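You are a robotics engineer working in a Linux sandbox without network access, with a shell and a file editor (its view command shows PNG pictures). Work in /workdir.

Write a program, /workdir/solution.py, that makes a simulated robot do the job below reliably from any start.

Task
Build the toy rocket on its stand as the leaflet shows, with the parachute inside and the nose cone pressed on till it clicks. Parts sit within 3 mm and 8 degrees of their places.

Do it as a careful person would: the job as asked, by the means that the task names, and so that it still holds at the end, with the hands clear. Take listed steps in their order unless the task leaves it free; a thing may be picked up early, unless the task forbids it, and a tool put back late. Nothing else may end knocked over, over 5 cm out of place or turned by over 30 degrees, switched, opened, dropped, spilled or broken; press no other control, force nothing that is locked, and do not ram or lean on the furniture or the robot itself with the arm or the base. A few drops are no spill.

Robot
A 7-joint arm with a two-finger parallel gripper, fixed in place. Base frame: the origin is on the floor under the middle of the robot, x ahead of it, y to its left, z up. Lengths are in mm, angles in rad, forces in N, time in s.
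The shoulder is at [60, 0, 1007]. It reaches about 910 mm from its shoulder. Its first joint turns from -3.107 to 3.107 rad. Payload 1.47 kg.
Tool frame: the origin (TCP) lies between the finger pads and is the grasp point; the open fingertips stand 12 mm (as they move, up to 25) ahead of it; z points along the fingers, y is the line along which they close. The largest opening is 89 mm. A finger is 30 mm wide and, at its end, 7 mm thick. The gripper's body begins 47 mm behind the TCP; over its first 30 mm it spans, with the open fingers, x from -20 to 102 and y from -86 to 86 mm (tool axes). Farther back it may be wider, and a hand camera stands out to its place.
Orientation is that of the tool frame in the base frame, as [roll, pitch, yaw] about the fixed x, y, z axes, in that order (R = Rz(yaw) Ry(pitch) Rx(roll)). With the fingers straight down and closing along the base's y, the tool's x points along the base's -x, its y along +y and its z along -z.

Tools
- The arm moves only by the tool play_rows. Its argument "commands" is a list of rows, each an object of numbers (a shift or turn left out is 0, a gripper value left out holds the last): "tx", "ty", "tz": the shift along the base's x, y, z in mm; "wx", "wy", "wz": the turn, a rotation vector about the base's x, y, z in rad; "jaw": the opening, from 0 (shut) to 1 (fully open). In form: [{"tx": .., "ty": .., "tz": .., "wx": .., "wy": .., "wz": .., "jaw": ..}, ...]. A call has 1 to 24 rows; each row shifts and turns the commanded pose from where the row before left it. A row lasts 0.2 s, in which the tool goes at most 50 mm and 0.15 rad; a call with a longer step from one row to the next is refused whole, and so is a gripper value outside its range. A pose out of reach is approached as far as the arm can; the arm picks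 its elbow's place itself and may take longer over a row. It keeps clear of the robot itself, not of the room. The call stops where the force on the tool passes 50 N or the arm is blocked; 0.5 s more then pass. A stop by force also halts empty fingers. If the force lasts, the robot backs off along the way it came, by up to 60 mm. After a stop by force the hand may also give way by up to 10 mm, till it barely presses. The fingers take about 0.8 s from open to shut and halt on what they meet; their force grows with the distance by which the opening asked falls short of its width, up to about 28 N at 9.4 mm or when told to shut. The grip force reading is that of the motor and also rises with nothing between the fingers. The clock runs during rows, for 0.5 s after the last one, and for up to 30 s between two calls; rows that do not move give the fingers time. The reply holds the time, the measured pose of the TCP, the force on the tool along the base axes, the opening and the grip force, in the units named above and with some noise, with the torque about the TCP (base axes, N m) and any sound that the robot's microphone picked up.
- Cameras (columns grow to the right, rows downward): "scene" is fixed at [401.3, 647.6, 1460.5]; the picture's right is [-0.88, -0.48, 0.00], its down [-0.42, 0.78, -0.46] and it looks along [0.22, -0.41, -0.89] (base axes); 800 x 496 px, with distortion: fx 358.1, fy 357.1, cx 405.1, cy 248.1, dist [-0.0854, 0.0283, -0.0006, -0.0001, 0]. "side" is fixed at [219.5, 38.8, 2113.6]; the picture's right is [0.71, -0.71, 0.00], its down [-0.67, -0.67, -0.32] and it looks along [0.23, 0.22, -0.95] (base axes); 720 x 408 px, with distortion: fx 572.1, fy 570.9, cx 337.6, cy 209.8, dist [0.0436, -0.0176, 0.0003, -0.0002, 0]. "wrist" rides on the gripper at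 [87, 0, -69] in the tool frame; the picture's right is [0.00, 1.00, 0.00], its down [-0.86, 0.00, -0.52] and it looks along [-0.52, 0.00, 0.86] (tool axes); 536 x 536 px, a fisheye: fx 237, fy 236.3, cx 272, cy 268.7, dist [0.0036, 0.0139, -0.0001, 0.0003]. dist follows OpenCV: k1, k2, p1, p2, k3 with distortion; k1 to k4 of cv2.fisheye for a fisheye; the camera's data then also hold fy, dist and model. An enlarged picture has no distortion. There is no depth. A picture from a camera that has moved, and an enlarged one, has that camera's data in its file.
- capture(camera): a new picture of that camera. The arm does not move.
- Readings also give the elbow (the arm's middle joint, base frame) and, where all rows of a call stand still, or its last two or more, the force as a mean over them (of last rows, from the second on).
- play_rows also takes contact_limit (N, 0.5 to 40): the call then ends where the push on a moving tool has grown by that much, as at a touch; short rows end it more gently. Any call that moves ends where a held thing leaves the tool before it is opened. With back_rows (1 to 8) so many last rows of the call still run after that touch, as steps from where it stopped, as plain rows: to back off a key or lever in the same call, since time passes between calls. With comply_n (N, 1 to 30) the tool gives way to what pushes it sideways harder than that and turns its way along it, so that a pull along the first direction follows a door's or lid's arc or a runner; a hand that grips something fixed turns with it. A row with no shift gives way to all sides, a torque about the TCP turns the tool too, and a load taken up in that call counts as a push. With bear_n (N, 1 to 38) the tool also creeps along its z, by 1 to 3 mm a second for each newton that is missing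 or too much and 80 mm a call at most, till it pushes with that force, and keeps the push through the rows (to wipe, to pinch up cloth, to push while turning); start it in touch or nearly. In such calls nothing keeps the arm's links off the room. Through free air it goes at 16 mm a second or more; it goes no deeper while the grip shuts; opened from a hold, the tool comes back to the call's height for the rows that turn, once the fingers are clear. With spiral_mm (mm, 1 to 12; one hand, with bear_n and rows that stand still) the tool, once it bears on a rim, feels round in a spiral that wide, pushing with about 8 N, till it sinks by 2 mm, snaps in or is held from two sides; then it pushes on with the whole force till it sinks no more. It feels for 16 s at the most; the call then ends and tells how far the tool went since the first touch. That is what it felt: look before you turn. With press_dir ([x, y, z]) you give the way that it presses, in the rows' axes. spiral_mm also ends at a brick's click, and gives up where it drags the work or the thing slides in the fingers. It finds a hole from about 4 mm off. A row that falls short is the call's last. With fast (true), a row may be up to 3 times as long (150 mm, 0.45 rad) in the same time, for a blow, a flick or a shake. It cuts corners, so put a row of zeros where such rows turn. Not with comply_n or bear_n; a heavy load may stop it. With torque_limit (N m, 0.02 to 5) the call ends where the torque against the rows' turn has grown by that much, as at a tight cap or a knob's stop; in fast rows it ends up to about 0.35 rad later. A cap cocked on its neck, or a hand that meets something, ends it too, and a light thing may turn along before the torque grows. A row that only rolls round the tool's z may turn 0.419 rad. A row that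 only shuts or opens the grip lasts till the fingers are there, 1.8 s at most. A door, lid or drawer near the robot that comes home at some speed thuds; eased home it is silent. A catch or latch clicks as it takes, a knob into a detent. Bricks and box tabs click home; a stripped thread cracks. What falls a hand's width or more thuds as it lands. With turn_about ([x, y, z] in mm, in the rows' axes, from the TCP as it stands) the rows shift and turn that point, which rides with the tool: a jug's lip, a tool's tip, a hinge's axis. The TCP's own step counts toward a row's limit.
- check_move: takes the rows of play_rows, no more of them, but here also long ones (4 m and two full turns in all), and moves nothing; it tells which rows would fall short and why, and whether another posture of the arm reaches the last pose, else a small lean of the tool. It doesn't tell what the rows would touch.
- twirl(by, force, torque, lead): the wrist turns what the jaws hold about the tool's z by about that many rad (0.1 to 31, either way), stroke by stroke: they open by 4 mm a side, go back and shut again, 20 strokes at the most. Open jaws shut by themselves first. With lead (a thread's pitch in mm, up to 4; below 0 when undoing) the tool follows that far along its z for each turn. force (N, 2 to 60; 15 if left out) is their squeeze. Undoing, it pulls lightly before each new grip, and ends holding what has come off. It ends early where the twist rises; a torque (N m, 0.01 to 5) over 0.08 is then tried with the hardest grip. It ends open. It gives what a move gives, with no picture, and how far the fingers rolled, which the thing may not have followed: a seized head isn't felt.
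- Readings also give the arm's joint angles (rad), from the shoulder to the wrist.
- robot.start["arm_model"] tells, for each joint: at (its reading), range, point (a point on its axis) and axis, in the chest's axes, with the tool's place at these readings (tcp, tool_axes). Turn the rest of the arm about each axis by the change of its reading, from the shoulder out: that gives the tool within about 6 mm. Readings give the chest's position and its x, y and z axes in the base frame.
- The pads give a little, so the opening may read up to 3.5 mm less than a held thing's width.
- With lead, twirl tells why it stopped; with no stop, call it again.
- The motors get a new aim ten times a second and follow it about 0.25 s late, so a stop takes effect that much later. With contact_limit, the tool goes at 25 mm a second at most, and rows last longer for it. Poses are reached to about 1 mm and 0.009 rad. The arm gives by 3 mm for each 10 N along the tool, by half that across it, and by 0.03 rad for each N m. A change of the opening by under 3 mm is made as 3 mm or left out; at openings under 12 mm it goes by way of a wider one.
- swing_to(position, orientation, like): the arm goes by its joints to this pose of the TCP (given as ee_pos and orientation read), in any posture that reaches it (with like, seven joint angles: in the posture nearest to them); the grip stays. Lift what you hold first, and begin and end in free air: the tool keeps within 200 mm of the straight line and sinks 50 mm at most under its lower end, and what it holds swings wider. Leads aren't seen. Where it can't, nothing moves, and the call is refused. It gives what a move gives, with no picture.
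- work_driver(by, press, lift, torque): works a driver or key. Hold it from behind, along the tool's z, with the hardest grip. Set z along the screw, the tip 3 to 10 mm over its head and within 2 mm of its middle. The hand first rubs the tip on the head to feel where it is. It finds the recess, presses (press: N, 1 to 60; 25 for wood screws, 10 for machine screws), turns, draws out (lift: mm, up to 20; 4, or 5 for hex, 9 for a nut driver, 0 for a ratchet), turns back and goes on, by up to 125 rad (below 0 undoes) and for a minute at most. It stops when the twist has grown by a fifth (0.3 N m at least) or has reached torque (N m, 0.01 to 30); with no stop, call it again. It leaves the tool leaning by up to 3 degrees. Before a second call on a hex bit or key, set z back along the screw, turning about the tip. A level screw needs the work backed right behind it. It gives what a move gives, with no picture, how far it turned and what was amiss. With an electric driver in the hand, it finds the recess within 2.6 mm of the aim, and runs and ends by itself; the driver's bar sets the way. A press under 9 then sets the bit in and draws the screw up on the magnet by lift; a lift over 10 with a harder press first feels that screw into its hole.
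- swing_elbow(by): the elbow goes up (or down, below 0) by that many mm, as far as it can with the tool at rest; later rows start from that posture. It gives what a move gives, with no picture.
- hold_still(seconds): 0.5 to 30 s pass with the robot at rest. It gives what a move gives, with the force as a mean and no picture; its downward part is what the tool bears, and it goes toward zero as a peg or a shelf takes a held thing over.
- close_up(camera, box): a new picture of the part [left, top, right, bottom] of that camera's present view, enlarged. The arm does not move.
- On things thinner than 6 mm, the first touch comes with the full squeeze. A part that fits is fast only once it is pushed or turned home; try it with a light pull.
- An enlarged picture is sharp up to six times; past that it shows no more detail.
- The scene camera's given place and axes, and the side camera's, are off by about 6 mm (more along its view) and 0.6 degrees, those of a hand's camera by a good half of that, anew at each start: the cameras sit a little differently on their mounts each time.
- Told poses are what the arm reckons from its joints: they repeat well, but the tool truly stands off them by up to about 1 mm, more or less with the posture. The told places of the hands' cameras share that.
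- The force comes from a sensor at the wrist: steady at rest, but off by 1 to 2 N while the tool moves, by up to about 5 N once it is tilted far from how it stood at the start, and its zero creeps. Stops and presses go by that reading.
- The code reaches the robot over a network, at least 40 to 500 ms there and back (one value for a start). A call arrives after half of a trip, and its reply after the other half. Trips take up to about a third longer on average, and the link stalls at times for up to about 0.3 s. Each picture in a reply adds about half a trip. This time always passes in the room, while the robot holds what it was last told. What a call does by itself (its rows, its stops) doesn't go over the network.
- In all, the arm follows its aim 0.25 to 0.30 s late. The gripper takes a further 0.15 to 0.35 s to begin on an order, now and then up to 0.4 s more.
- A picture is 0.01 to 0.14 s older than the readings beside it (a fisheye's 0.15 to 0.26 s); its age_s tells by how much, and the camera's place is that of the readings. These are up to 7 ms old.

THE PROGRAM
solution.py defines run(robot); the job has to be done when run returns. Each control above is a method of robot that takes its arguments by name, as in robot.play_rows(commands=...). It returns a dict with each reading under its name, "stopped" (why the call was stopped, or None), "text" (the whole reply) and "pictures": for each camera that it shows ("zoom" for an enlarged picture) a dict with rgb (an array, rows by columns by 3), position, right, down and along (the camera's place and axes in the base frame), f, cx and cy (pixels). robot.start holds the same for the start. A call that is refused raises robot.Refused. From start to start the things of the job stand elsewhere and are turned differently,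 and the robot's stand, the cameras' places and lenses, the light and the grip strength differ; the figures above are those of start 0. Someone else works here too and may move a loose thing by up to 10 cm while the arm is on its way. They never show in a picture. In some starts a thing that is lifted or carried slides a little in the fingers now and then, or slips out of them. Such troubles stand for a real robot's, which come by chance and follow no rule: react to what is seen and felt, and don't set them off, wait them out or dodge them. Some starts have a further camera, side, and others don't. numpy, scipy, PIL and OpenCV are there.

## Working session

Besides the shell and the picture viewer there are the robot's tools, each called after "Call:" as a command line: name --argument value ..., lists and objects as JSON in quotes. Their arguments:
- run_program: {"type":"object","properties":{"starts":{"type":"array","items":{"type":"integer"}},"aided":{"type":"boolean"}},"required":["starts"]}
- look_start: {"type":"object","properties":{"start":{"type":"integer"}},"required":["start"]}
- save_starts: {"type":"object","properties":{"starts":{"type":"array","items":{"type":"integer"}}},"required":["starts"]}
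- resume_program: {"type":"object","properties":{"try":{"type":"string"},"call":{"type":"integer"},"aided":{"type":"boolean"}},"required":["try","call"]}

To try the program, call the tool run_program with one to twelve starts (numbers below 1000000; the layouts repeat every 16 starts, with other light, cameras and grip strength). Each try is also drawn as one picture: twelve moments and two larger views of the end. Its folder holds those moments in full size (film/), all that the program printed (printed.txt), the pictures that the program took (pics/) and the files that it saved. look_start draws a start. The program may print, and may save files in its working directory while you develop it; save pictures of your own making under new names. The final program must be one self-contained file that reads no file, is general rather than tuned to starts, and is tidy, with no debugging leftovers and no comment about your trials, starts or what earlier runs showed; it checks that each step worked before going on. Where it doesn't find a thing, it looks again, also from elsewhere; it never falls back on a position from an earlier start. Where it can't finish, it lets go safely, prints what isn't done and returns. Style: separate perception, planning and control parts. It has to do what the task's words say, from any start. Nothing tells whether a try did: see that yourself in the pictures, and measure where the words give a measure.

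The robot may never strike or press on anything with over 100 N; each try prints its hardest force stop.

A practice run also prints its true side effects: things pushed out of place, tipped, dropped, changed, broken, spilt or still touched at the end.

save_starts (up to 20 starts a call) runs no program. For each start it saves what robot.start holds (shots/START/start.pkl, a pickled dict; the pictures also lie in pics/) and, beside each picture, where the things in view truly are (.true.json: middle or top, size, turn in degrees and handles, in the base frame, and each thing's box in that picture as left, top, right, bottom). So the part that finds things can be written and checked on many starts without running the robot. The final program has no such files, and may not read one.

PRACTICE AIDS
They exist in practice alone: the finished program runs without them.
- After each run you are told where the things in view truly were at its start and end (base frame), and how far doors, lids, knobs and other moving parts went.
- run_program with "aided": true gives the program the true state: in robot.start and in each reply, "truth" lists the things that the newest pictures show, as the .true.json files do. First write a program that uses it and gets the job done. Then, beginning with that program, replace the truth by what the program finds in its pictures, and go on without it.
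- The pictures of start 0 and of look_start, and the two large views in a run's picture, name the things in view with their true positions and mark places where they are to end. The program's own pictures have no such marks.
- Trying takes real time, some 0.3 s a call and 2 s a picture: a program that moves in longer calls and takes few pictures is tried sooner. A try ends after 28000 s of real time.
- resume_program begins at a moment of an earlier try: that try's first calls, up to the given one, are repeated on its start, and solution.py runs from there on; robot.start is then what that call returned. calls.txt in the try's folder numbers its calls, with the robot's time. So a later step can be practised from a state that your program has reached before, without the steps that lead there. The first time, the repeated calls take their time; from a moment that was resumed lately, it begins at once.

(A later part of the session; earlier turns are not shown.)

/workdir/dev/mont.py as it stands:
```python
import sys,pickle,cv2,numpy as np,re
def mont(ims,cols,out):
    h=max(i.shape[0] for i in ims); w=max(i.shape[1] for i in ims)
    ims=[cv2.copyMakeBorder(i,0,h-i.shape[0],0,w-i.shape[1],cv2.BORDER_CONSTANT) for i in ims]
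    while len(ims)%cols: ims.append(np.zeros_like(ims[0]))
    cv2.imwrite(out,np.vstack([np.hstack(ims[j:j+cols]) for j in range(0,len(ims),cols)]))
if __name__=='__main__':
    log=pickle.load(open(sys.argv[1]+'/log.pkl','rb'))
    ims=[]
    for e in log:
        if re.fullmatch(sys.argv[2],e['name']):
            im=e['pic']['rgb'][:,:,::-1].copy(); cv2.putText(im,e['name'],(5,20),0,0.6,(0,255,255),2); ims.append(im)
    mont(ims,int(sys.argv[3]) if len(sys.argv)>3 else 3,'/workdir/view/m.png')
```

View /workdir/view/m.png

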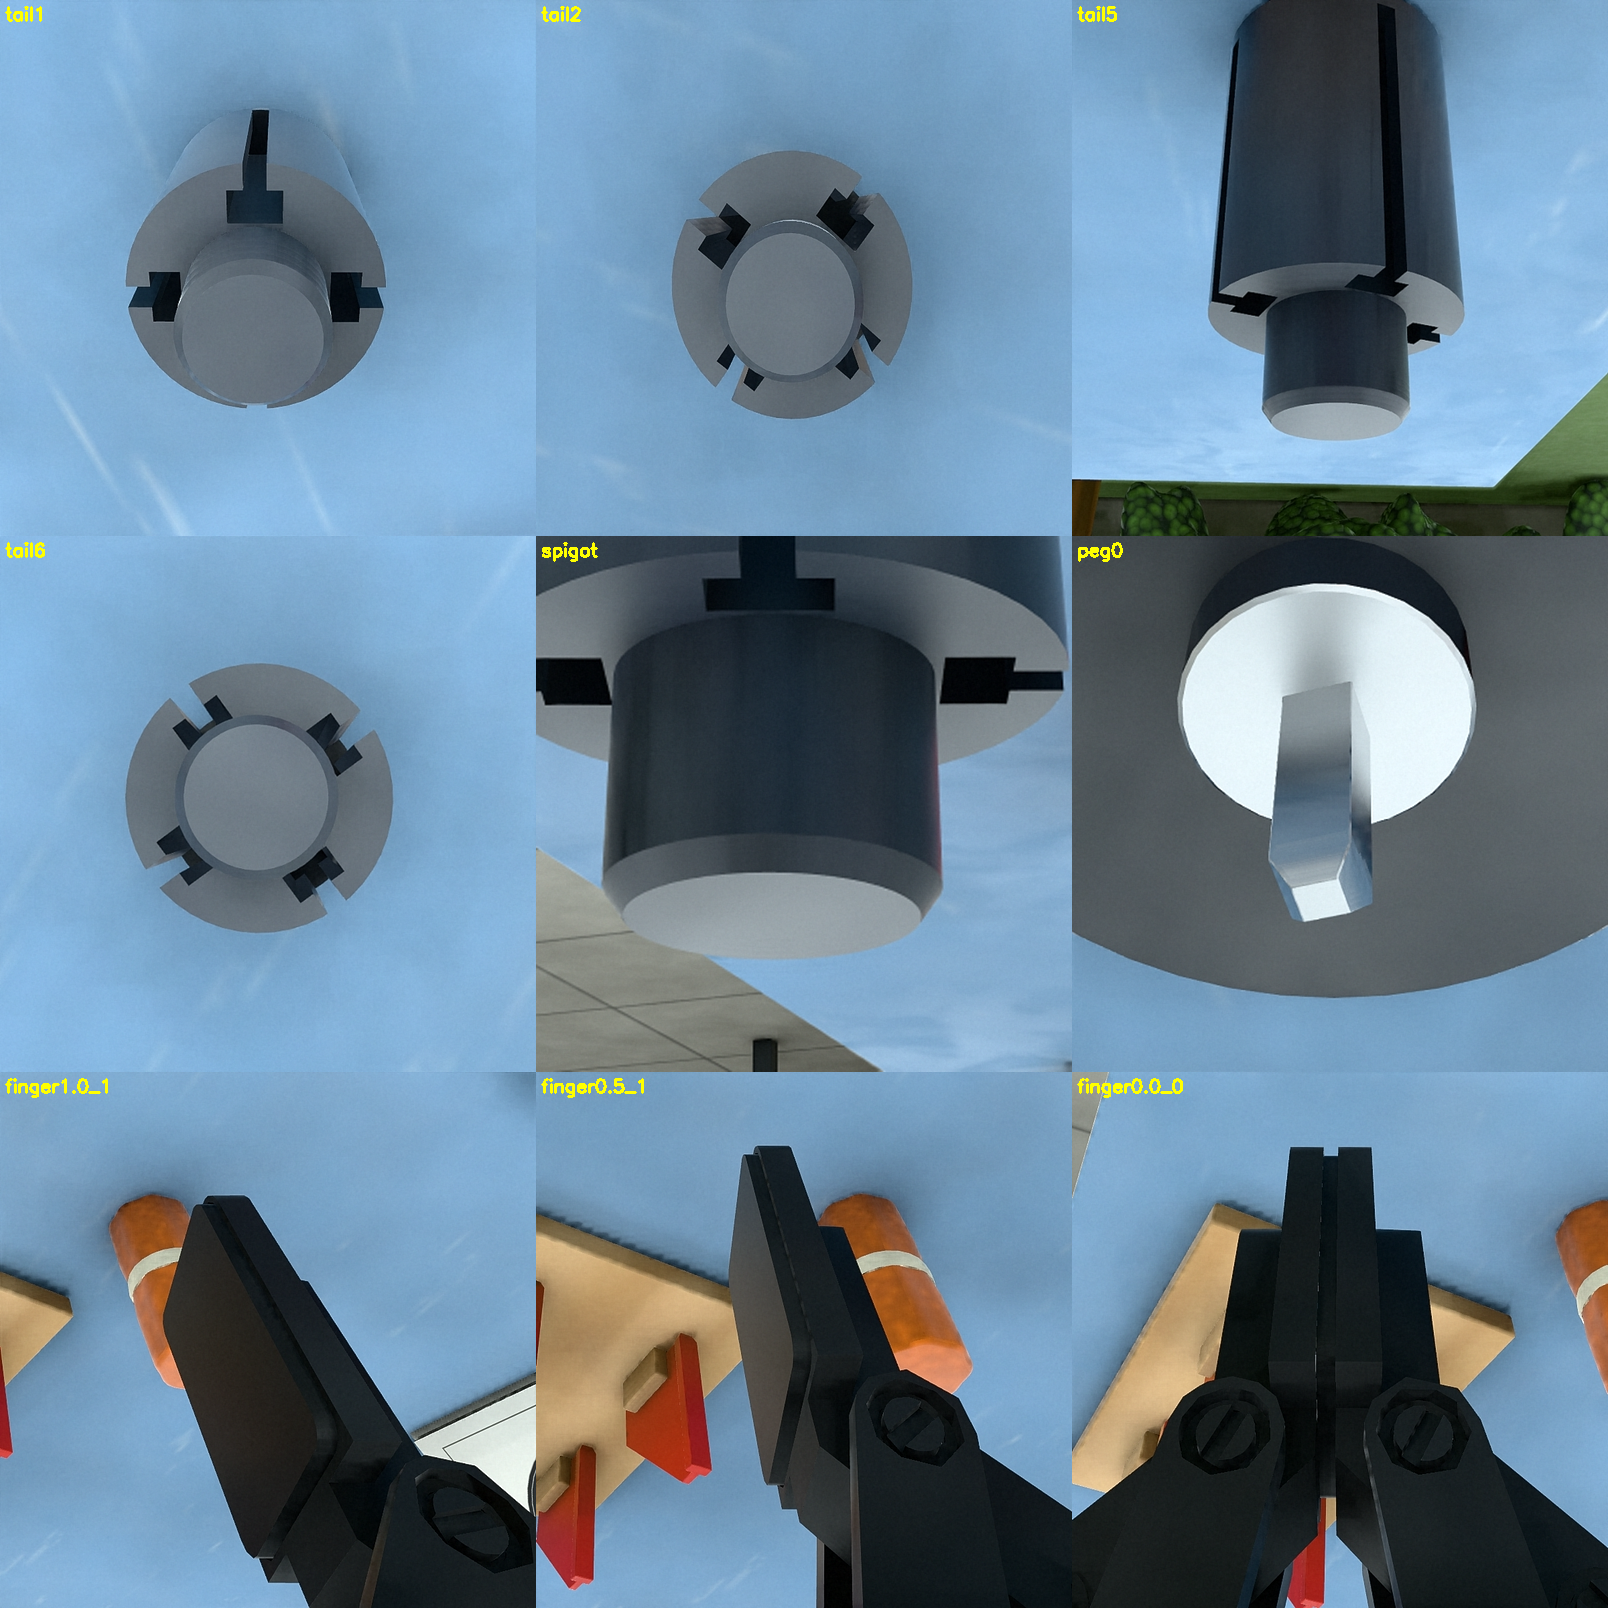

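```bash
cd /workdir; python3 - <<'EOF'
import pickle,numpy as np
from scipy.spatial.transform import Rotation as Rot
np.set_printoptions(precision=4,suppress=True,linewidth=200)
for run in ['runs/005_start0','runs/006_start3']:
    log=pickle.load(open(run+'/log.pkl','rb'))
    out=[]
    for e in log:
        p=e['pic']; R=Rot.from_euler('xyz',e['ori']).as_matrix()
        A=np.array([p['right'],p['down'],p['along']])
        A0=np.array([[0,1,0],[-0.8558,0,-0.5174],[-0.5174,0,0.8558]])
        out.append(np.r_[R.T@(p['position']-np.array(e['ee'])),Rot.from_matrix(A@R@A0.T).as_rotvec()])
    out=np.array(out); print(out.mean(0),out.std(0)); print(out[::5])
for i in range(16):
    s=pickle.load(open(f'shots/{i}/start.pkl','rb')); p=s['pictures']['wrist']
    R=Rot.from_euler('xyz',s['orientation']).as_matrix()
    A=np.array([p['right'],p['down'],p['along']])
    print(i,R.T@(p['position']-np.array(s['ee_pos'])),Rot.from_matrix(A@R@A0.T).as_rotvec(),p['f'],p['cx'],p['cy'], np.array(s['arm_model']['tcp'])+[0,0,1007]-s['ee_pos'])
EOF
```

```text
[ 86.4278   0.1608 -69.9115  -0.0004  -0.0004   0.0006] [0.5662 0.4635 0.249  0.0007 0.0005 0.0007]
[[ 86.1761  -0.4723 -70.1993  -0.0007  -0.0013   0.0007]
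 [ 87.0624  -0.4509 -69.9476  -0.0005   0.0001   0.    ]
 [ 87.4055   0.3441 -70.0512   0.0012  -0.0014   0.0004]
 [ 86.1921  -0.2116 -69.8275   0.      -0.0001  -0.0001]
 [ 86.1926   0.4567 -70.0276  -0.0008  -0.0012   0.0011]
 [ 86.0756   0.3085 -69.6276   0.0007  -0.0004   0.0012]
 [ 85.7923   0.4097 -69.8994  -0.0016  -0.0009   0.0009]]
[ 86.5292   0.1726 -69.9522  -0.       0.0006  -0.0005] [0.6463 0.4318 0.1988 0.0009 0.0009 0.0008]
[[ 85.9402  -0.3023 -70.1763  -0.0014   0.0018   0.0005]
 [ 87.4488   0.1189 -70.087    0.0011   0.0006  -0.0016]
 [ 85.7569   0.0218 -69.8286  -0.0015   0.0006  -0.0004]
 [ 87.9386  -0.1229 -69.6956   0.001   -0.0016  -0.0009]
 [ 86.0544   0.3041 -70.0994   0.       0.0011   0.0005]
 [ 87.3341  -0.4155 -70.1489  -0.0007  -0.0012  -0.0019]
 [ 85.8812  -0.0707 -70.0305  -0.0007   0.001    0.001 ]
 [ 86.8841   0.8297 -69.7196   0.0016   0.0016   0.0004]
 [ 85.8635  -0.0247 -70.0284  -0.0006   0.0008  -0.0004]
 [ 85.9176  -0.1553 -70.0282  -0.0006   0.0008  -0.0004]
 [ 85.9559  -0.0629 -70.0282  -0.0006   0.0008  -0.0004]]
0 [ 86.6995  -0.8799 -69.8996] [ 0.     -0.0019  0.0005] 237.0 272.0 268.7 [-0.1 -0.2  0. ]
1 [ 87.6998   0.5072 -70.1002] [-0.002   0.0005 -0.0004] 237.0 272.0 268.7 [-0.2  0.   0.1]
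2 [ 87.3003  -0.5897 -69.8997] [-0.0007 -0.0002 -0.0018] 237.0 272.0 268.7 [ 0.2 -0.1  0. ]
3 [ 86.0003  -0.7365 -69.8003] [-0.0013  0.0013 -0.    ] 237.0 272.0 268.7 [ 0.  -0.2 -0.1]
4 [ 86.3004   0.6904 -70.0996] [-0.0008  0.0012 -0.0004] 237.0 272.0 268.7 [-0.1  0.1 -0.1]
5 [ 86.8998   0.4637 -69.5998] [-0.0006 -0.      0.0006] 237.0 272.0 268.7 [ 0.1 -0.1 -0.1]
6 [ 85.9606   0.0794 -69.772 ] [-0.002   0.0024 -0.0009] 237.0 272.0 268.7 [ 0.  -0.1 -0.1]
7 [ 85.6994   0.3248 -70.1006] [-0.0001 -0.0017 -0.0004] 237.0 272.0 268.7 [ 0.1 -0.1 -0.1]
8 [ 86.3969   0.8988 -70.1015] [-0.001   0.0019 -0.0002] 237.0 272.0 268.7 [ 0.   0.  -0.1]
9 [ 86.8393  -0.5798 -69.7262] [-0.0004  0.0013 -0.0005] 237.0 272.0 268.7 [0.  0.  0.1]
10 [ 86.9004  -0.9231 -70.1006] [0.0007 0.0031 0.0004] 237.0 272.0 268.7 [-0.1  0.   0. ]
11 [ 87.1999   0.2801 -69.6999] [-0.0008 -0.0002 -0.0001] 237.0 272.0 268.7 [ 0.2 -0.1  0. ]
12 [ 86.7004   0.6071 -70.1004] [0.0001 0.0012 0.    ] 237.0 272.0 268.7 [0. 0. 0.]
13 [ 85.8998  -0.463  -70.3994] [-0.0005  0.0013 -0.0007] 237.0 272.0 268.7 [-0.1 -0.1  0.1]
14 [ 87.0007   0.4729 -69.9993] [ 0.0014 -0.0016  0.0003] 237.0 272.0 268.7 [ 0.2 -0.1  0.1]
15 [ 86.7394   0.7099 -69.8271] [ 0.0017  0.0005 -0.0002] 237.0 272.0 268.7 [-0.2  0.   0. ]
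```

```bash
cd /workdir; python3 - <<'EOF'
import pickle,numpy as np
from scipy.spatial.transform import Rotation as Rot
np.set_printoptions(precision=2,suppress=True,linewidth=200)
for run in ['runs/006_start3']:
    log=pickle.load(open(run+'/log.pkl','rb'))
    A0=np.array([[0,1,0],[-0.8558,0,-0.5174],[-0.5174,0,0.8558]])
    for e in log[:40]:
        p=e['pic']; R=Rot.from_euler('xyz',e['ori']).as_matrix()
        A=np.array([p['right'],p['down'],p['along']])
        print(e['name'],np.array(e['ee']),np.array(e['ori']),p['position']-np.array(e['ee'])-R@[86.7,0,-70], 1000*Rot.from_matrix(A.T@A0@R.T).as_rotvec())
EOF
```

```text
tail0 [231.7 434.7 837.8] [3.13 0.   2.9 ] [ 0.67 -0.48  0.18] [-1.38  1.82 -0.47]
tail1 [262.9 395.2 837.7] [-3.14 -0.    2.  ] [ 0.48 -0.48 -0.07] [-0.03  1.08 -0.19]
tail2 [213.6 368.2 873.2] [3.14 0.   1.1 ] [ 0.65 -0.47 -0.15] [ 0.48  1.4  -1.23]
tail3 [260.7 434.5 837.4] [3.14 0.   0.2 ] [ 0.57 -0.74  0.1 ] [ 0.66  1.58 -1.07]
tail4 [276.6 404.8 838.1] [-3.14  0.   -0.7 ] [ 0.65 -0.19  0.1 ] [-0.27  1.62 -1.34]
tail5 [268.9 412.4 828.4] [ 3.14  0.45 -0.7 ] [ 0.47 -0.55 -0.24] [-0.11  1.46 -1.39]
tail6 [197.1 440.7 843.3] [-3.13 -0.45 -0.21] [ 1.06 -0.78  0.  ] [-1.16  2.01 -1.26]
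tail7 [245.9 430.9 837.4] [ 3.13 -0.4   0.91] [ 0.8  -0.15  0.31] [-0.13  0.34 -1.87]
tail8 [234.1 457.5 828.6] [3.14 0.45 1.99] [ 0.91 -0.73 -0.19] [-0.17  0.7  -0.24]
spigot [234.1 457.5 828.6] [3.14 0.45 1.99] [ 0.91 -0.73 -0.19] [-0.13  0.72 -0.24]
stand0 [473.  423.5 821.2] [ 3.14 -0.    2.9 ] [ 0.92 -0.2  -0.17] [ 0.08  1.52 -0.65]
stand1 [489.8 386.4 820.7] [3.14 0.   2.  ] [ 0.39 -0.54  0.07] [-0.28  1.38 -0.34]
stand2 [441.9 360.6 855.6] [-3.14 -0.    1.1 ] [ 0.79 -0.17 -0.07] [-1.11  1.96 -0.65]
stand3 [472.9 422.6 822. ] [-3.14  0.    0.2 ] [ 0.34 -0.7   0.05] [-0.7   0.73 -0.62]
stand4 [472.6 423.  835.8] [-3.14  0.   -0.7 ] [ 0.48 -0.44  0.1 ] [-0.2  -0.24 -0.25]
stand5 [473.  423.2 835.7] [-3.14 -0.4  -0.7 ] [ 1.04 -0.72  0.21] [-0.64  1.82 -0.65]
stand6 [473.9 453.5 826.4] [ 3.14 -0.   -1.6 ] [ 0.59 -0.37 -0.27] [ 0.34 -0.58 -0.86]
stand7 [473.  422.8 826.1] [-3.14  0.4  -1.6 ] [ 0.85 -0.37 -0.22] [ 0.76  1.24 -0.17]
peg0 [472.8 422.6 820.5] [-3.14  0.   -1.  ] [ 0.62 -0.26  0.06] [-0.67  2.64 -1.21]
peg1 [472.6 422.5 821.8] [3.14 0.   0.3 ] [ 0.75 -0.06 -0.1 ] [-0.68  0.14 -0.18]
peg2 [472.7 423.  820.4] [3.14 0.   2.  ] [ 0.54 -0.46  0.1 ] [-0.53  1.05 -0.08]
tube0 [338.1 542.1 860.7] [3.14 0.   2.8 ] [ 0.78  0.01 -0.3 ] [-1.85  1.59 -1.01]
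tube1 [332.4 456.6 859.5] [-3.14  0.    1.5 ] [ 0.69 -0.31 -0.1 ] [-1.14  1.63 -1.52]
tube2 [337.7 541.8 860.4] [3.14 0.   0.2 ] [ 0.76 -0.61  0.17] [ 0.5   0.03 -0.42]
tube3 [373.7 522.4 850.6] [-3.14  0.4  -0.5 ] [ 0.25 -0.09 -0.03] [-0.41  1.03 -1.9 ]
nose0 [360.2 364.9 822.6] [-3.14  0.   -0.89] [ 0.72 -0.23  0.15] [-1.79  1.11 -0.98]
nose1 [319.3 341.1 812.9] [-3.14  0.   -0.  ] [ 0.4  -0.18  0.  ] [-0.84  0.37 -1.28]
nose2 [378.5 341.  813.5] [ 3.14 -0.    0.9 ] [ 1.01 -0.4  -0.25] [ 0.16  1.58 -1.55]
nose3 [385.6 311.8 812.4] [3.14 0.   1.8 ] [ 0.51 -0.31  0.2 ] [ 0.41  1.   -0.85]
nose4 [379.3 340.9 812.5] [3.14 0.   2.7 ] [ 0.98 -0.07  0.17] [ 0.32  2.47 -1.12]
chute0 [507.  238.1 826.9] [-3.14  0.01  2.8 ] [ 0.75 -0.34  0.03] [-1.1   1.16  0.33]
chute1 [517.5 173.5 827. ] [-3.14 -0.    1.5 ] [ 0.49 -0.32 -0.15] [-1.6   0.64  0.3 ]
chute2 [508.2 260.6 817.5] [3.14 0.4  2.  ] [ 0.88 -0.69  0.09] [-0.23  1.42 -0.39]
fin0 [505.2 101.4 827.8] [-3.14 -0.    2.22] [ 0.54 -0.19 -0.25] [-0.62  1.66 -0.67]
fin1 [499.   61.4 827.6] [-3.14  0.    1.43] [ 0.87 -0.33 -0.01] [-0.33  0.81 -1.24]
fin2 [527.9 120.3 818.5] [3.13 0.4  0.69] [ 0.58 -0.6  -0.32] [-0.04  2.03 -1.05]
fin3 [446.2 111.5 842.2] [-3.14  0.01 -0.17] [ 0.57 -0.41  0.33] [-0.86  0.54 -1.04]
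fin4 [514.4  89.  828.4] [-3.14 -0.01 -0.88] [ 0.55 -0.54 -0.33] [-0.58  1.08 -1.34]
fin5 [504.7 100.7 828.1] [-3.14  0.   -1.67] [ 0.78 -0.32 -0.03] [-0.53  1.43 -0.98]
finger1.0_-1 [394.5 187.7 864.3] [ 3.14 -0.    2.75] [ 0.76 -0.34  0.03] [-0.19  0.76 -0.75]
```

```bash
mkdir -p /workdir/dev/src; cd /workdir/dev; cat > src/10_geometry.py <<'EOF'
# ======================================================================================
# Geometry
# ======================================================================================

UP = np.array([0.0, 0.0, 1.0])


def unit(v):
    v = np.asarray(v, float)
    return v / np.maximum(np.linalg.norm(v, axis=-1, keepdims=True), 1e-12)


def turn(vector):
    """Rotation matrix of a rotation vector."""
    return Rotation.from_rotvec(np.asarray(vector, float)).as_matrix()


def turn_vector(matrix):
    return Rotation.from_matrix(matrix).as_rotvec()


def heading(angle):
    return np.array([math.cos(angle), math.sin(angle), 0.0])


def bearing(v):
    return math.atan2(v[1], v[0])


def wrap(angle, period=2 * math.pi):
    return (angle + period / 2) % period - period / 2


def angle_between(a, b):
    return math.acos(float(np.clip(unit(a) @ unit(b), -1, 1)))


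def align(a, b):
    """The smallest rotation that takes direction a to direction b."""
    return turn(unit(np.cross(a, b)) * angle_between(a, b))


class Pose:
    """A rigid transform. `a @ b` chains two of them, `a(points)` maps points."""

    def __init__(self, R=None, p=(0, 0, 0)):
        self.R = np.eye(3) if R is None else np.asarray(R, float)
        self.p = np.array(p, float)

    @staticmethod
    def upright(x, y, z, yaw=0.0):
        return Pose(turn(UP * yaw), (x, y, z))

    def __matmul__(self, other):
        return Pose(self.R @ other.R, self(other.p))

    def __call__(self, points):
        return np.asarray(points, float) @ self.R.T + self.p

    def inv(self):
        return Pose(self.R.T, -self.R.T @ self.p)

    def shifted(self, step):
        return Pose(self.R, self.p + step)

    def turned(self, rotation, about=None):
        about = self.p if about is None else about
        return Pose(rotation @ self.R, about + rotation @ (self.p - about))

    def between(self, other, share):
        rotation = turn(share * turn_vector(other.R @ self.R.T))
        return Pose(rotation @ self.R, self.p + share * (other.p - self.p))

    @property
    def yaw(self):
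        return bearing(self.R[:, 0])

    @property
    def axis(self):
        return self.R[:, 2]


class Shape:
    """A part as a camera sees it: sharp edges, a turned outline, and faces that hide things."""

    def __init__(self):
        self.points = np.zeros((0, 3))
        self.tangents = np.zeros((0, 3))
        self.profile = np.zeros((0, 4))
        self.faces = np.zeros((0, 3, 3))

    def _add(self, points, tangents):
        self.points = np.vstack([self.points, points])
        self.tangents = np.vstack([self.tangents, tangents])
        return self

    def line(self, a, b, step=1.0):
        a, b = np.array(a, float), np.array(b, float)
        count = max(2, int(round(np.linalg.norm(b - a) / step)))
        share = (np.arange(count)[:, None] + 0.5) / count
        return self._add(a + share * (b - a), np.tile(unit(b - a), (count, 1)))

    def chain(self, corners, step=1.0, closed=False):
        corners = list(corners) + ([corners[0]] if closed else [])
        for a, b in zip(corners, corners[1:]):
            self.line(a, b, step)
        return self

    def ring(self, radius, z, count=72, start=0.0, span=2 * math.pi):
        a = start + span * (np.arange(count) + 0.5) / count
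        c, s = np.cos(a), np.sin(a)
        return self._add(np.c_[radius * c, radius * s, z + 0 * a], np.c_[-s, c, 0 * a])

    def flank(self, profile, step=1.5):
        """A turned surface (radius, height; rising) whose outline depends on the view."""
        profile = np.array(profile, float)
        for a, b in zip(profile, profile[1:]):
            count = max(1, int(round(np.linalg.norm(b - a) / step)))
            share = (np.arange(count)[:, None] + 0.5) / count
            normal = unit([b[1] - a[1], a[0] - b[0]])
            self.profile = np.vstack([self.profile, np.c_[a + share * (b - a), np.tile(normal, (count, 1))]])
        return self

    def _loft(self, low, high):
        low, high = np.array(low, float), np.array(high, float)
        after_low, after_high = np.roll(low, -1, 0), np.roll(high, -1, 0)
        self.faces = np.concatenate([self.faces, np.stack([low, after_low, high], 1),
                                     np.stack([high, after_low, after_high], 1)])

    def turned_solid(self, profile, sides=20):
        a = np.arange(sides) * 2 * math.pi / sides
        rings = [np.c_[r * np.cos(a), r * np.sin(a), z + 0 * a] for r, z in profile]
        for low, high in zip(rings, rings[1:]):
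            self._loft(low, high)
        return self

    def prism(self, low, high):
        """A convex solid between two polygons."""
        self._loft(low, high)
        for cap in (low, high):
            fan = [[cap[0], b, c] for b, c in zip(cap[1:], cap[2:])]
            self.faces = np.concatenate([self.faces, np.array(fan, float)])
        return self

    def box(self, x, y, z):
        base = [(x[0], y[0]), (x[1], y[0]), (x[1], y[1]), (x[0], y[1])]
        return self.prism([(*c, z[0]) for c in base], [(*c, z[1]) for c in base])

    def outline(self, eye):
        """Points and tangents of all edges, hidden ones included, for an eye in the part's frame."""
        points, tangents = [self.points], [self.tangents]
        r, z, nr, nz = self.profile.T
        cosine = (r - nz * (eye[2] - z) / np.maximum(nr, 1e-6)) / max(math.hypot(eye[0], eye[1]), 1e-6)
        ok = np.abs(cosine) < 0.97
        for side in (-1, 1):
            a = bearing(eye) + side * np.arccos(cosine[ok])
            p = np.c_[r[ok] * np.cos(a), r[ok] * np.sin(a), z[ok]]
            normal = np.c_[nr[ok] * np.cos(a), nr[ok] * np.sin(a), nz[ok]]
            points.append(p)
            tangents.append(unit(np.cross(normal, p - eye)))
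        return np.vstack(points), np.vstack(tangents)


def hidden(eye, points, faces, slack=0.4):
    """Which points lie behind one of the triangles, seen from the eye."""
    if not len(faces) or not len(points):
        return np.zeros(len(points), bool)
    a, b, c = (faces - eye).transpose(1, 0, 2)
    ab, bc, ca = np.cross(a, b), np.cross(b, c), np.cross(c, a)
    volume = np.einsum('ij,ij->i', ab, c)
    keep = np.abs(volume) > 1e-6
    rays = (points - eye).astype(np.float32)
    u, v, w = (rays @ (m[keep] / volume[keep, None]).T.astype(np.float32) for m in (ab, bc, ca))
    beyond = 1 + slack / np.linalg.norm(rays, axis=1, keepdims=True)
    return ((u >= 0) & (v >= 0) & (w >= 0) & (u + v + w > beyond)).any(1)


EOF
cat > src/00_head.py <<'EOF'
import math

import cv2
import numpy as np
from scipy.spatial.transform import Rotation

EOF
cat > src/30_camera.py <<'EOF'
# ======================================================================================
# Perception: pictures and edge fitting
# ======================================================================================

class Picture:
    """A picture with its lens and its pose (columns: right, down, along) in some frame."""

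    def __init__(self, data, pose=None):
        self.data = data
        self.rgb = np.asarray(data['rgb'])
        if pose is None:
            axes = np.array([data['right'], data['down'], data['along']], float).T
            pose = Pose(Rotation.from_matrix(axes).as_matrix(), data['position'])
        self.pose = pose
        self.focal = np.array([data['f'], data.get('fy', data['f'])], float)
        self.centre = np.array([data['cx'], data['cy']], float)
        self.model = data.get('model')
        self.dist = np.asarray(data.get('dist', np.zeros(5)), float)
        self.cache = {}

    def seen_in(self, frame):
        """The same picture, with its pose given in another frame."""
        other = Picture(self.data, frame.inv() @ self.pose)
        other.cache = self.cache
        return other

    def project(self, points):
        q = (np.asarray(points, float) - self.pose.p) @ self.pose.R
        xy, depth = q[..., :2], q[..., 2:]
        if self.model == 'fisheye':
            r = np.maximum(np.linalg.norm(xy, axis=-1, keepdims=True), 1e-9)
            t = np.arctan2(r, depth)
            flat = xy / r * t * (1 + sum(k * t ** (2 * i + 2) for i, k in enumerate(self.dist[:4])))
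            valid = t < 1.1
        else:
            flat = xy / np.maximum(depth, 1e-3)
            valid = depth > 1.0
            if self.model is not None:
                k1, k2, p1, p2, k3 = self.dist
                x, y = flat[..., :1], flat[..., 1:]
                valid &= x * x + y * y < 4.0
                r2 = np.minimum(x * x + y * y, 4.0)
                flat = flat * (1 + r2 * (k1 + r2 * (k2 + r2 * k3))) + np.concatenate(
                    [2 * p1 * x * y + p2 * (r2 + 2 * x * x), p1 * (r2 + 2 * y * y) + 2 * p2 * x * y], -1)
        return np.where(valid, flat * self.focal + self.centre, -1e4)

    def shows(self, pixels, margin=2):
        size = np.array(self.rgb.shape[1::-1])
        return ((pixels >= margin) & (pixels <= size - 1 - margin)).all(-1)

    def tones(self):
        """The picture with its dark tones stretched, so that edges in shadow count too."""
        if 'tones' not in self.cache:
            smooth = cv2.GaussianBlur(self.rgb.astype(np.float32), (0, 0), 0.9)
            self.cache['tones'] = 8 * (smooth + 8) ** 0.62
        return self.cache['tones']

    def edge_maps(self, blur):
        """Edge strength (0 to 1) for eight directions of the normal, spread by `blur` pixels."""
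        if blur not in self.cache:
            gx, gy = (cv2.Sobel(self.tones(), cv2.CV_32F, *d, scale=1 / 8) for d in ((1, 0), (0, 1)))
            xx, xy, yy = (gx * gx).sum(2), (gx * gy).sum(2), (gy * gy).sum(2)
            disc = cv2.getStructuringElement(cv2.MORPH_ELLIPSE, (2 * blur + 1,) * 2)
            maps = []
            for a in np.arange(8) * math.pi / 8:
                c, s = math.cos(a), math.sin(a)
                across = np.sqrt(np.maximum(c * c * xx + 2 * c * s * xy + s * s * yy, 0))
                along = np.sqrt(np.maximum(s * s * xx - 2 * c * s * xy + c * c * yy, 0))
                strength = np.maximum(across - 1.3 * along - 0.8, 0)
                strength = cv2.dilate(strength / (strength + 3.0), disc)
                maps.append(cv2.GaussianBlur(strength, (0, 0), 0.6 * blur + 0.3))
            self.cache[blur] = np.array(maps, np.float32)
        return self.cache[blur]


class Sighting:
    """A shape to be found in a picture, with the faces of other things that may hide it."""

    def __init__(self, shape, picture, screens=()):
        self.shape, self.picture = shape, picture
        self.screens = np.concatenate([np.zeros((0, 3, 3)), *screens])

    def edges(self, pose):
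        """The edge points in view (part's frame), their pixels and their normals in the picture."""
        eye = pose.inv()(self.picture.pose.p)
        points, tangents = self.shape.outline(eye)
        pixels = self.picture.project(pose(points))
        keep = self.picture.shows(pixels, 5) & (np.abs((unit(points - eye) * tangents).sum(1)) < 0.985)
        keep[keep] = ~hidden(eye, points[keep], self.shape.faces)
        keep[keep] = ~hidden(self.picture.pose.p, pose(points[keep]), self.screens)
        along = unit(self.picture.project(pose(points[keep] + 0.1 * tangents[keep])) - pixels[keep])
        return points[keep], pixels[keep], np.c_[-along[:, 1], along[:, 0]]

    def measure(self, pixels, normals, reach):
        """For each edge point: the offset (pixels) to the likeliest edge nearby, and its weight."""
        steps = np.arange(-math.ceil(reach) - 1, math.ceil(reach) + 1.01, 0.5)
        along = np.c_[normals[:, 1], -normals[:, 0]]
        profile = 0
        for side in (-2, 0, 2):
            grid = (pixels + side * along)[:, None] + steps[None, :, None] * normals[:, None]
            profile = profile + cv2.remap(self.picture.tones(), grid.astype(np.float32), None,
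                                          cv2.INTER_LINEAR, borderMode=cv2.BORDER_REPLICATE) / 3
        slope = np.linalg.norm(profile[:, 2:] - profile[:, :-2], axis=2)
        before, here, after, steps = slope[:, :-2], slope[:, 1:-1], slope[:, 2:], steps[2:-2]
        worth = np.maximum(here - 1.2, 0)
        worth = worth / (worth + 4.0) * ((here >= before) & (here > after))
        best = np.argmax(worth * np.exp(-(steps / reach) ** 2), axis=1)
        rows = np.arange(len(best))
        b, h, a = before[rows, best], here[rows, best], after[rows, best]
        fine = np.clip(0.25 * (b - a) / np.minimum(b - 2 * h + a, -1e-6), -0.25, 0.25)
        return steps[best] + fine, worth[rows, best]


def edge_scores(sightings, pose, candidates, blur):
    """How well the edges in view at `pose` lie on edges of the pictures at each candidate pose."""
    rotations = np.array([c.R for c in candidates])
    places = np.array([c.p for c in candidates])
    total, count = np.zeros(len(candidates)), 0
    for sighting in sightings:
        points, _, normals = sighting.edges(pose)
        thin = slice(None, None, max(1, len(points) // 200))
        points, normals = points[thin], normals[thin]
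        pixels = sighting.picture.project(np.einsum('kij,nj->kni', rotations, points) + places[:, None])
        maps = sighting.picture.edge_maps(blur)
        direction = np.round(np.arctan2(normals[:, 1], normals[:, 0]) / (math.pi / 8)).astype(int) % 8
        u, v = np.clip(np.round(pixels), 0, [maps.shape[2] - 1, maps.shape[1] - 1]).astype(int).transpose(2, 0, 1)
        total += (maps[direction, v, u] * sighting.picture.shows(pixels)).sum(1)
        count += len(points)
    return total / max(count, 1)


def fit_pose(sightings, pose, spread, reaches=(9, 6, 4, 3, 2.5, 2, 2), prior=None):
    """Moves `pose` till the shape's edges lie on the pictures' edges.

    `spread` holds the prior's standard deviations: shifts (mm) and turns (rad) along and about the
    prior's own axes. Returns the pose and the share of the edge points that lie on an edge.
    """
    prior = prior or pose
    stiffness = np.diag(1 / np.asarray(spread, float) ** 2)
    share = 0.0
    for reach in reaches:
        rows, offsets, weights = [], [], []
        for sighting in sightings:
            points, pixels, normals = sighting.edges(pose)
            if len(points) < 3:
                continue
            offset, weight = sighting.measure(pixels, normals, reach)
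            placed = pose(points)
            slope = np.stack([((sighting.picture.project(placed + 0.05 * e) - pixels) * normals).sum(1) / 0.05
                              for e in np.eye(3)], 1)
            rows.append(np.c_[slope @ prior.R, np.cross(placed - pose.p, slope) @ prior.R])
            offsets.append(offset)
            weights.append(weight)
        if sum(map(len, rows)) < 15:
            return pose, 0.0
        rows, offsets, weights = np.vstack(rows), np.concatenate(offsets), np.concatenate(weights)
        drift = np.r_[(pose.p - prior.p) @ prior.R, turn_vector(pose.R @ prior.R.T) @ prior.R]
        step = np.zeros(6)
        for scale in (reach, reach / 2, reach / 3, reach / 3):
            w = 0.2 * weights / (1 + ((offsets - rows @ step) / scale) ** 2) ** 2
            step = np.linalg.solve(rows.T @ (rows * w[:, None]) + stiffness,
                                   rows.T @ (w * offsets) - stiffness @ drift)
        pose = Pose(turn(prior.R @ step[3:]) @ pose.R, pose.p + prior.R @ step[:3])
        share = float(np.mean((np.abs(offsets - rows @ step) < 1.3) & (weights > 0.1)))
    return pose, share


EOF
cat > metro.py <<'EOF'
"""dev only: bundle adjustment of part sizes"""
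import pickle,sys,re
for f in ('00_head','10_geometry','30_camera'): exec(open(f'/workdir/dev/src/{f}.py').read())
from mont import mont
np.set_printoptions(precision=3,suppress=True,linewidth=200)
A0=Rotation.from_matrix(np.array([[0,1,0],[-0.8558,0,-0.5174],[-0.5174,0,0.8558]]).T).as_matrix()
MOUNT=Pose(A0,[86.7,0,-70])
def load(run): return pickle.load(open(f'/workdir/runs/{run}/log.pkl','rb'))
def P6(v): return Pose(turn(v[3:]),v[:3])
def draw(s,pose,scale=1,name=''):
    im=cv2.resize(s.picture.rgb[:,:,::-1],None,fx=scale,fy=scale,interpolation=cv2.INTER_CUBIC)
    _,px,n=s.edges(pose)
    for q in (px+0.5)*scale-0.5: cv2.circle(im,tuple(np.round(q*16).astype(int)),14,(0,255,0),-1,cv2.LINE_AA,4)
    cv2.putText(im,name,(5,20),0,0.6,(0,255,255),2)
    return im
class Fixed(Shape):
    """sample counts frozen so that sizes can vary"""
    counts=None
    def __init__(s,counts): super().__init__(); s.counts=counts; s.i=0
    def _n(s,n):
        if s.i>=len(s.counts): s.counts.append(n)
        s.i+=1; return s.counts[s.i-1]
    def line(s,a,b,step=1.0):
        L=np.linalg.norm(np.subtract(a,b)); return super().line(a,b,L/s._n(max(2,int(round(L/step)))))
    def flank(s,profile,step=1.5):
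        for a,b in zip(profile,profile[1:]):
            L=np.linalg.norm(np.subtract(a,b)); Shape.flank(s,[a,b],L/s._n(max(1,int(round(L/step)))))
        return s
def alloutline(sh,eye):
    pts=[sh.points]; r,z,nr,nz=sh.profile.T
    c=(r-nz*(eye[2]-z)/np.maximum(nr,1e-6))/max(math.hypot(eye[0],eye[1]),1e-6)
    for side in (-1,1):
        a=bearing(eye)+side*np.arccos(np.clip(c,-1,1)); pts.append(np.c_[r*np.cos(a),r*np.sin(a),z])
    return np.vstack(pts)
def bundle(objs,cam,reaches,camsig=(4,4,4,.007,.007,.007),viewsig=(0.15,0.0008),verbose=True):
    """objs: dict(build,dims(dict),free(list),pose,sig,views=[dict(pic,screens,delta)])"""
    cam=np.array(cam,float)
    for reach in reaches:
        idx={}; n=6
        for k,o in enumerate(objs):
            o.setdefault('counts',[]); o.setdefault('prior',o['pose']); o.setdefault('dims0',dict(o['dims']))
            idx[k]=n; n+=6+len(o['free'])
            for j,v in enumerate(o['views']): v.setdefault('delta',np.zeros(6)); idx[k,j]=n; n+=6
        J=[];r=[];W=[]
        H=np.zeros((n,n)); g=np.zeros(n)
        def pr(i,sig,val):
            for a,(s_,v_) in enumerate(zip(sig,val)): H[i+a,i+a]+=1/s_**2; g[i+a]-=v_/s_**2
        pr(0,camsig,cam)
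        for k,o in enumerate(objs):
            d=o['prior'].inv()@o['pose']; pr(idx[k],o['sig'],np.r_[d.p,turn_vector(d.R)])
            pr(idx[k]+6,[2.0]*len(o['free']),[o['dims'][f]-o['dims0'][f] for f in o['free']])
            mk=lambda dims,v: o['build'](Fixed(o['counts']),**dims,**v.get('args',{}))
            for j,v in enumerate(o['views']):
                sh=mk(o['dims'],v); shs=[mk({**o['dims'],f:o['dims'][f]+0.02},v) for f in o['free']]
                pr(idx[k,j],[viewsig[0]]*3+[viewsig[1]]*3 if not o.get('tool') else [1e-3]*3+[1e-5]*3,v['delta'])
                told=Picture(v['pic']); told.cache=v.setdefault('cache',{})
                def pic(cam,delta):
                    base=Pose() if o.get('tool') else told.pose@MOUNT.inv()
                    p=Picture(v['pic'],base@P6(delta)@MOUNT@P6(cam)); p.cache=told.cache; return p
                p0=pic(cam,v['delta']); s=Sighting(sh,p0,v.get('screens',())); v['s']=s
                pts,px,nm=s.edges(o['pose'])
                if len(pts)<3: continue
                full=alloutline(sh,o['pose'].inv()(p0.pose.p))
                sel=np.array([np.argmin(((full-q)**2).sum(1)) for q in pts])
                off,w=s.measure(px,nm,reach)
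                def res(p,pose,shape): return ((p.project(pose(alloutline(shape,pose.inv()(p.pose.p))[sel]))-px)*nm).sum(1)
                Jv=np.zeros((len(pts),n))
                for a in range(6):
                    e=np.zeros(6); h=0.02 if a<3 else 2e-4; e[a]=h
                    Jv[:,a]=res(pic(cam+e,v['delta']),o['pose'],sh)/h
                    Jv[:,idx[k,j]+a]=res(pic(cam,v['delta']+e),o['pose'],sh)/h
                    Jv[:,idx[k]+a]=res(p0,o['pose']@P6(e),sh)/h
                for a,s2 in enumerate(shs): Jv[:,idx[k]+6+a]=res(p0,o['pose'],s2)/0.02
                J.append(Jv); r.append(off); W.append(w)
        J=np.vstack(J); r=np.concatenate(r); W=np.concatenate(W); st=np.zeros(n)
        for sc in (reach,reach/2,reach/3,reach/3):
            w=0.3*W/(1+((r-J@st)/sc)**2)**2
            HH=J.T@(J*w[:,None])+H
            st=np.linalg.solve(HH,J.T@(w*r)+g)
        cam+=st[:6]; sd=np.sqrt(np.diag(np.linalg.inv(HH)))
        for k,o in enumerate(objs):
            i=idx[k]; o['pose']=o['pose']@P6(st[i:i+6]); o['sd']={f:sd[i+6+a] for a,f in enumerate(o['free'])}
            for a,f in enumerate(o['free']): o['dims'][f]+=st[i+6+a]
            for j,v in enumerate(o['views']): v['delta']=v['delta']+st[idx[k,j]:idx[k,j]+6]
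        e=r-J@st
        if verbose: print(reach,'inl %.3f'%np.mean((abs(e)<1.3)&(W>0.1)),'med %.3f'%np.median(abs(e[W>0.1])),cam[:3],cam[3:]*1000)
    print('cam sd',sd[:3],sd[3:6]*1000)
    for o in objs:
        print(o['name'],o['pose'].p,np.degrees(Rotation.from_matrix(o['pose'].R).as_euler('xyz')),{f:(round(float(o['dims'][f]),2),round(float(o['sd'][f]),2)) for f in o['free']})
    return cam
def tail(s,R,H,rs,zc,rt,Z,a,b,w,n,z0):
    out=math.sqrt(R*R-n*n); half=math.asin(n/R)
    for k in range(4):
        T=Pose.upright(0,0,0,k*math.pi/2)
        s.chain(T([(out,-n,H),(b,-n,H),(b,-w,H),(a,-w,H),(a,w,H),(b,w,H),(b,n,H),(out,n,H)]),0.8)
        s.chain(T([(out,-n,H),(out,-n,z0),(out,n,z0),(out,n,H)]),2.0)
        s.ring(R,H,18,k*math.pi/2+half,math.pi/2-2*half)
    s.ring(R,0,60).ring(rt,Z,48).flank([(R,0),(R,H)],2).flank([(rs,H),(rs,zc)])
    s.ring(rs,zc,36)
    return s.turned_solid([(0,0),(R-.1,0),(R-.1,H),(rs-.1,H),(rs-.1,zc),(rt-.1,Z),(0,Z)],32)
def stand(s,R,h,rh,hh,p,zp,t,Z,R2,h2):
    s.ring(R,h2,100).ring(R2,h,100).ring(rh,hh,60)
    sq=lambda a,z:[(a,a,z),(-a,a,z),(-a,-a,z),(a,-a,z)]
    s.chain(sq(t,Z),0.7,True).chain(sq(p,zp),0.8,True).chain(sq(p,hh),0.8,True)
    for A,B,C in zip(sq(p,hh),sq(p,zp),sq(t,Z)): s.chain([A,B,C],1.0)
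    s.prism(sq(p-.05,hh),sq(p-.05,zp)).prism(sq(p-.05,zp),sq(t-.05,Z))
    return s.turned_solid([(0,0),(R-.1,0),(R-.1,h2),(R2-.1,h),(rh-.1,h),(rh-.1,hh),(0,hh)],32)
EOF
cat > m1.py <<'EOF'
from metro import *
log=load('006_start3')
V=lambda pat:[dict(pic=e['pic'],name=e['name']) for e in log if re.fullmatch(pat,e['name'])]
T=dict(name='tail',build=tail,dims=dict(R=20.5,H=55,rs=11.5,zc=70,rt=10,Z=73,a=12,b=17,w=4.4,n=1.8,z0=3),free=[],pose=Pose.upright(246,431,740,np.radians(-156)),sig=[2,2,.02,1e-4,1e-4,.05],views=V('tail.*|spigot'))
cam=bundle([T],np.zeros(6),[30,30,25,20,15,12,9,9,6,6])
T['free']=list(T['dims'])
cam=bundle([T],cam,[9,9,6,6,4,4,3,2,2])
mont([draw(v['s'],T['pose'],1,v['name']) for v in T['views'][:9]],3,'/workdir/view/m.png')
pickle.dump((cam,T['dims']),open('m1.pkl','wb'))
for v in T['views']: print(v['delta'][:3],v['delta'][3:]*1000)
EOF
time python3 m1.py
```

```text
30 inl 0.309 med 2.319 [2.707 1.108 5.503] [ -0.343 -10.013  -0.68 ]
30 inl 0.475 med 1.367 [2.335 1.006 6.98 ] [-2.349 -7.051  0.872]
25 inl 0.506 med 1.287 [2.227 0.986 7.207] [-2.505 -6.396  0.691]
20 inl 0.525 med 1.239 [2.282 1.004 7.352] [-2.347 -6.764  0.918]
15 inl 0.565 med 1.145 [2.311 1.027 7.518] [-2.157 -7.021  0.938]
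12 inl 0.590 med 1.067 [2.324 1.032 7.606] [-2.106 -7.175  0.937]
9 inl 0.604 med 1.030 [2.337 1.019 7.692] [-2.176 -7.305  1.033]
9 inl 0.606 med 1.034 [2.333 1.02  7.69 ] [-2.171 -7.271  0.99 ]
6 inl 0.627 med 0.962 [2.385 1.016 7.781] [-2.136 -7.636  1.305]
6 inl 0.628 med 0.960 [2.385 1.015 7.796] [-2.137 -7.635  1.347]
cam sd [0.149 0.121 0.081] [0.789 0.926 1.044]
tail [245.891 430.399 740.012] [  -0.001   -0.    -155.611] {}
9 inl 0.893 med 0.223 [2.191 1.43  4.796] [-1.683 -6.527  0.474]
9 inl 0.916 med 0.209 [2.188 1.472 4.737] [-1.793 -6.515  0.411]
6 inl 0.922 med 0.186 [2.165 1.531 4.664] [-2.085 -6.347  0.504]
6 inl 0.921 med 0.186 [2.161 1.554 4.634] [-2.123 -6.324  0.524]
4 inl 0.925 med 0.172 [2.119 1.631 4.534] [-2.607 -6.073  0.534]
4 inl 0.925 med 0.170 [2.119 1.645 4.517] [-2.641 -6.071  0.532]
3 inl 0.928 med 0.166 [2.094 1.684 4.46 ] [-2.899 -5.928  0.489]
2 inl 0.933 med 0.155 [2.072 1.696 4.428] [-3.15  -5.797  0.465]
2 inl 0.933 med 0.155 [2.069 1.697 4.427] [-3.156 -5.776  0.453]
cam sd [0.147 0.174 0.32 ] [0.835 0.902 1.019]
tail [245.681 430.542 740.001] [   0.      -0.001 -155.55 ] {'R': (20.94, 0.04), 'H': (56.91, 0.2), 'rs': (11.47, 0.03), 'zc': (71.87, 0.21), 'rt': (9.98, 0.02), 'Z': (73.87, 0.21), 'a': (12.04, 0.03), 'b': (16.9, 0.04), 'w': (4.23, 0.02), 'n': (1.73, 0.02), 'z0': (4.87, 0.38)}
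[0.059 0.025 0.058] [-0.124 -0.052  0.052]
[-0.04   0.021 -0.015] [-0.125 -0.093  0.064]
[0.082 0.087 0.018] [-0.209  0.108  0.205]
[ 0.026 -0.077  0.064] [0.175 0.122 0.036]
[0.163 0.13  0.163] [ 0.056  0.348 -0.225]
[-0.02   0.021 -0.038] [ 0.207 -0.032 -0.242]
[-0.07  -0.158 -0.004] [ 0.29  -0.117 -0.055]
[-0.1   -0.005  0.007] [ 0.083 -0.051  0.064]
[-0.066 -0.003 -0.134] [-0.146 -0.089  0.017]
[-0.039 -0.038 -0.115] [-0.139 -0.185  0.136]
real	0m4.427s
user	0m8.289s
sys	0m0.202s
```

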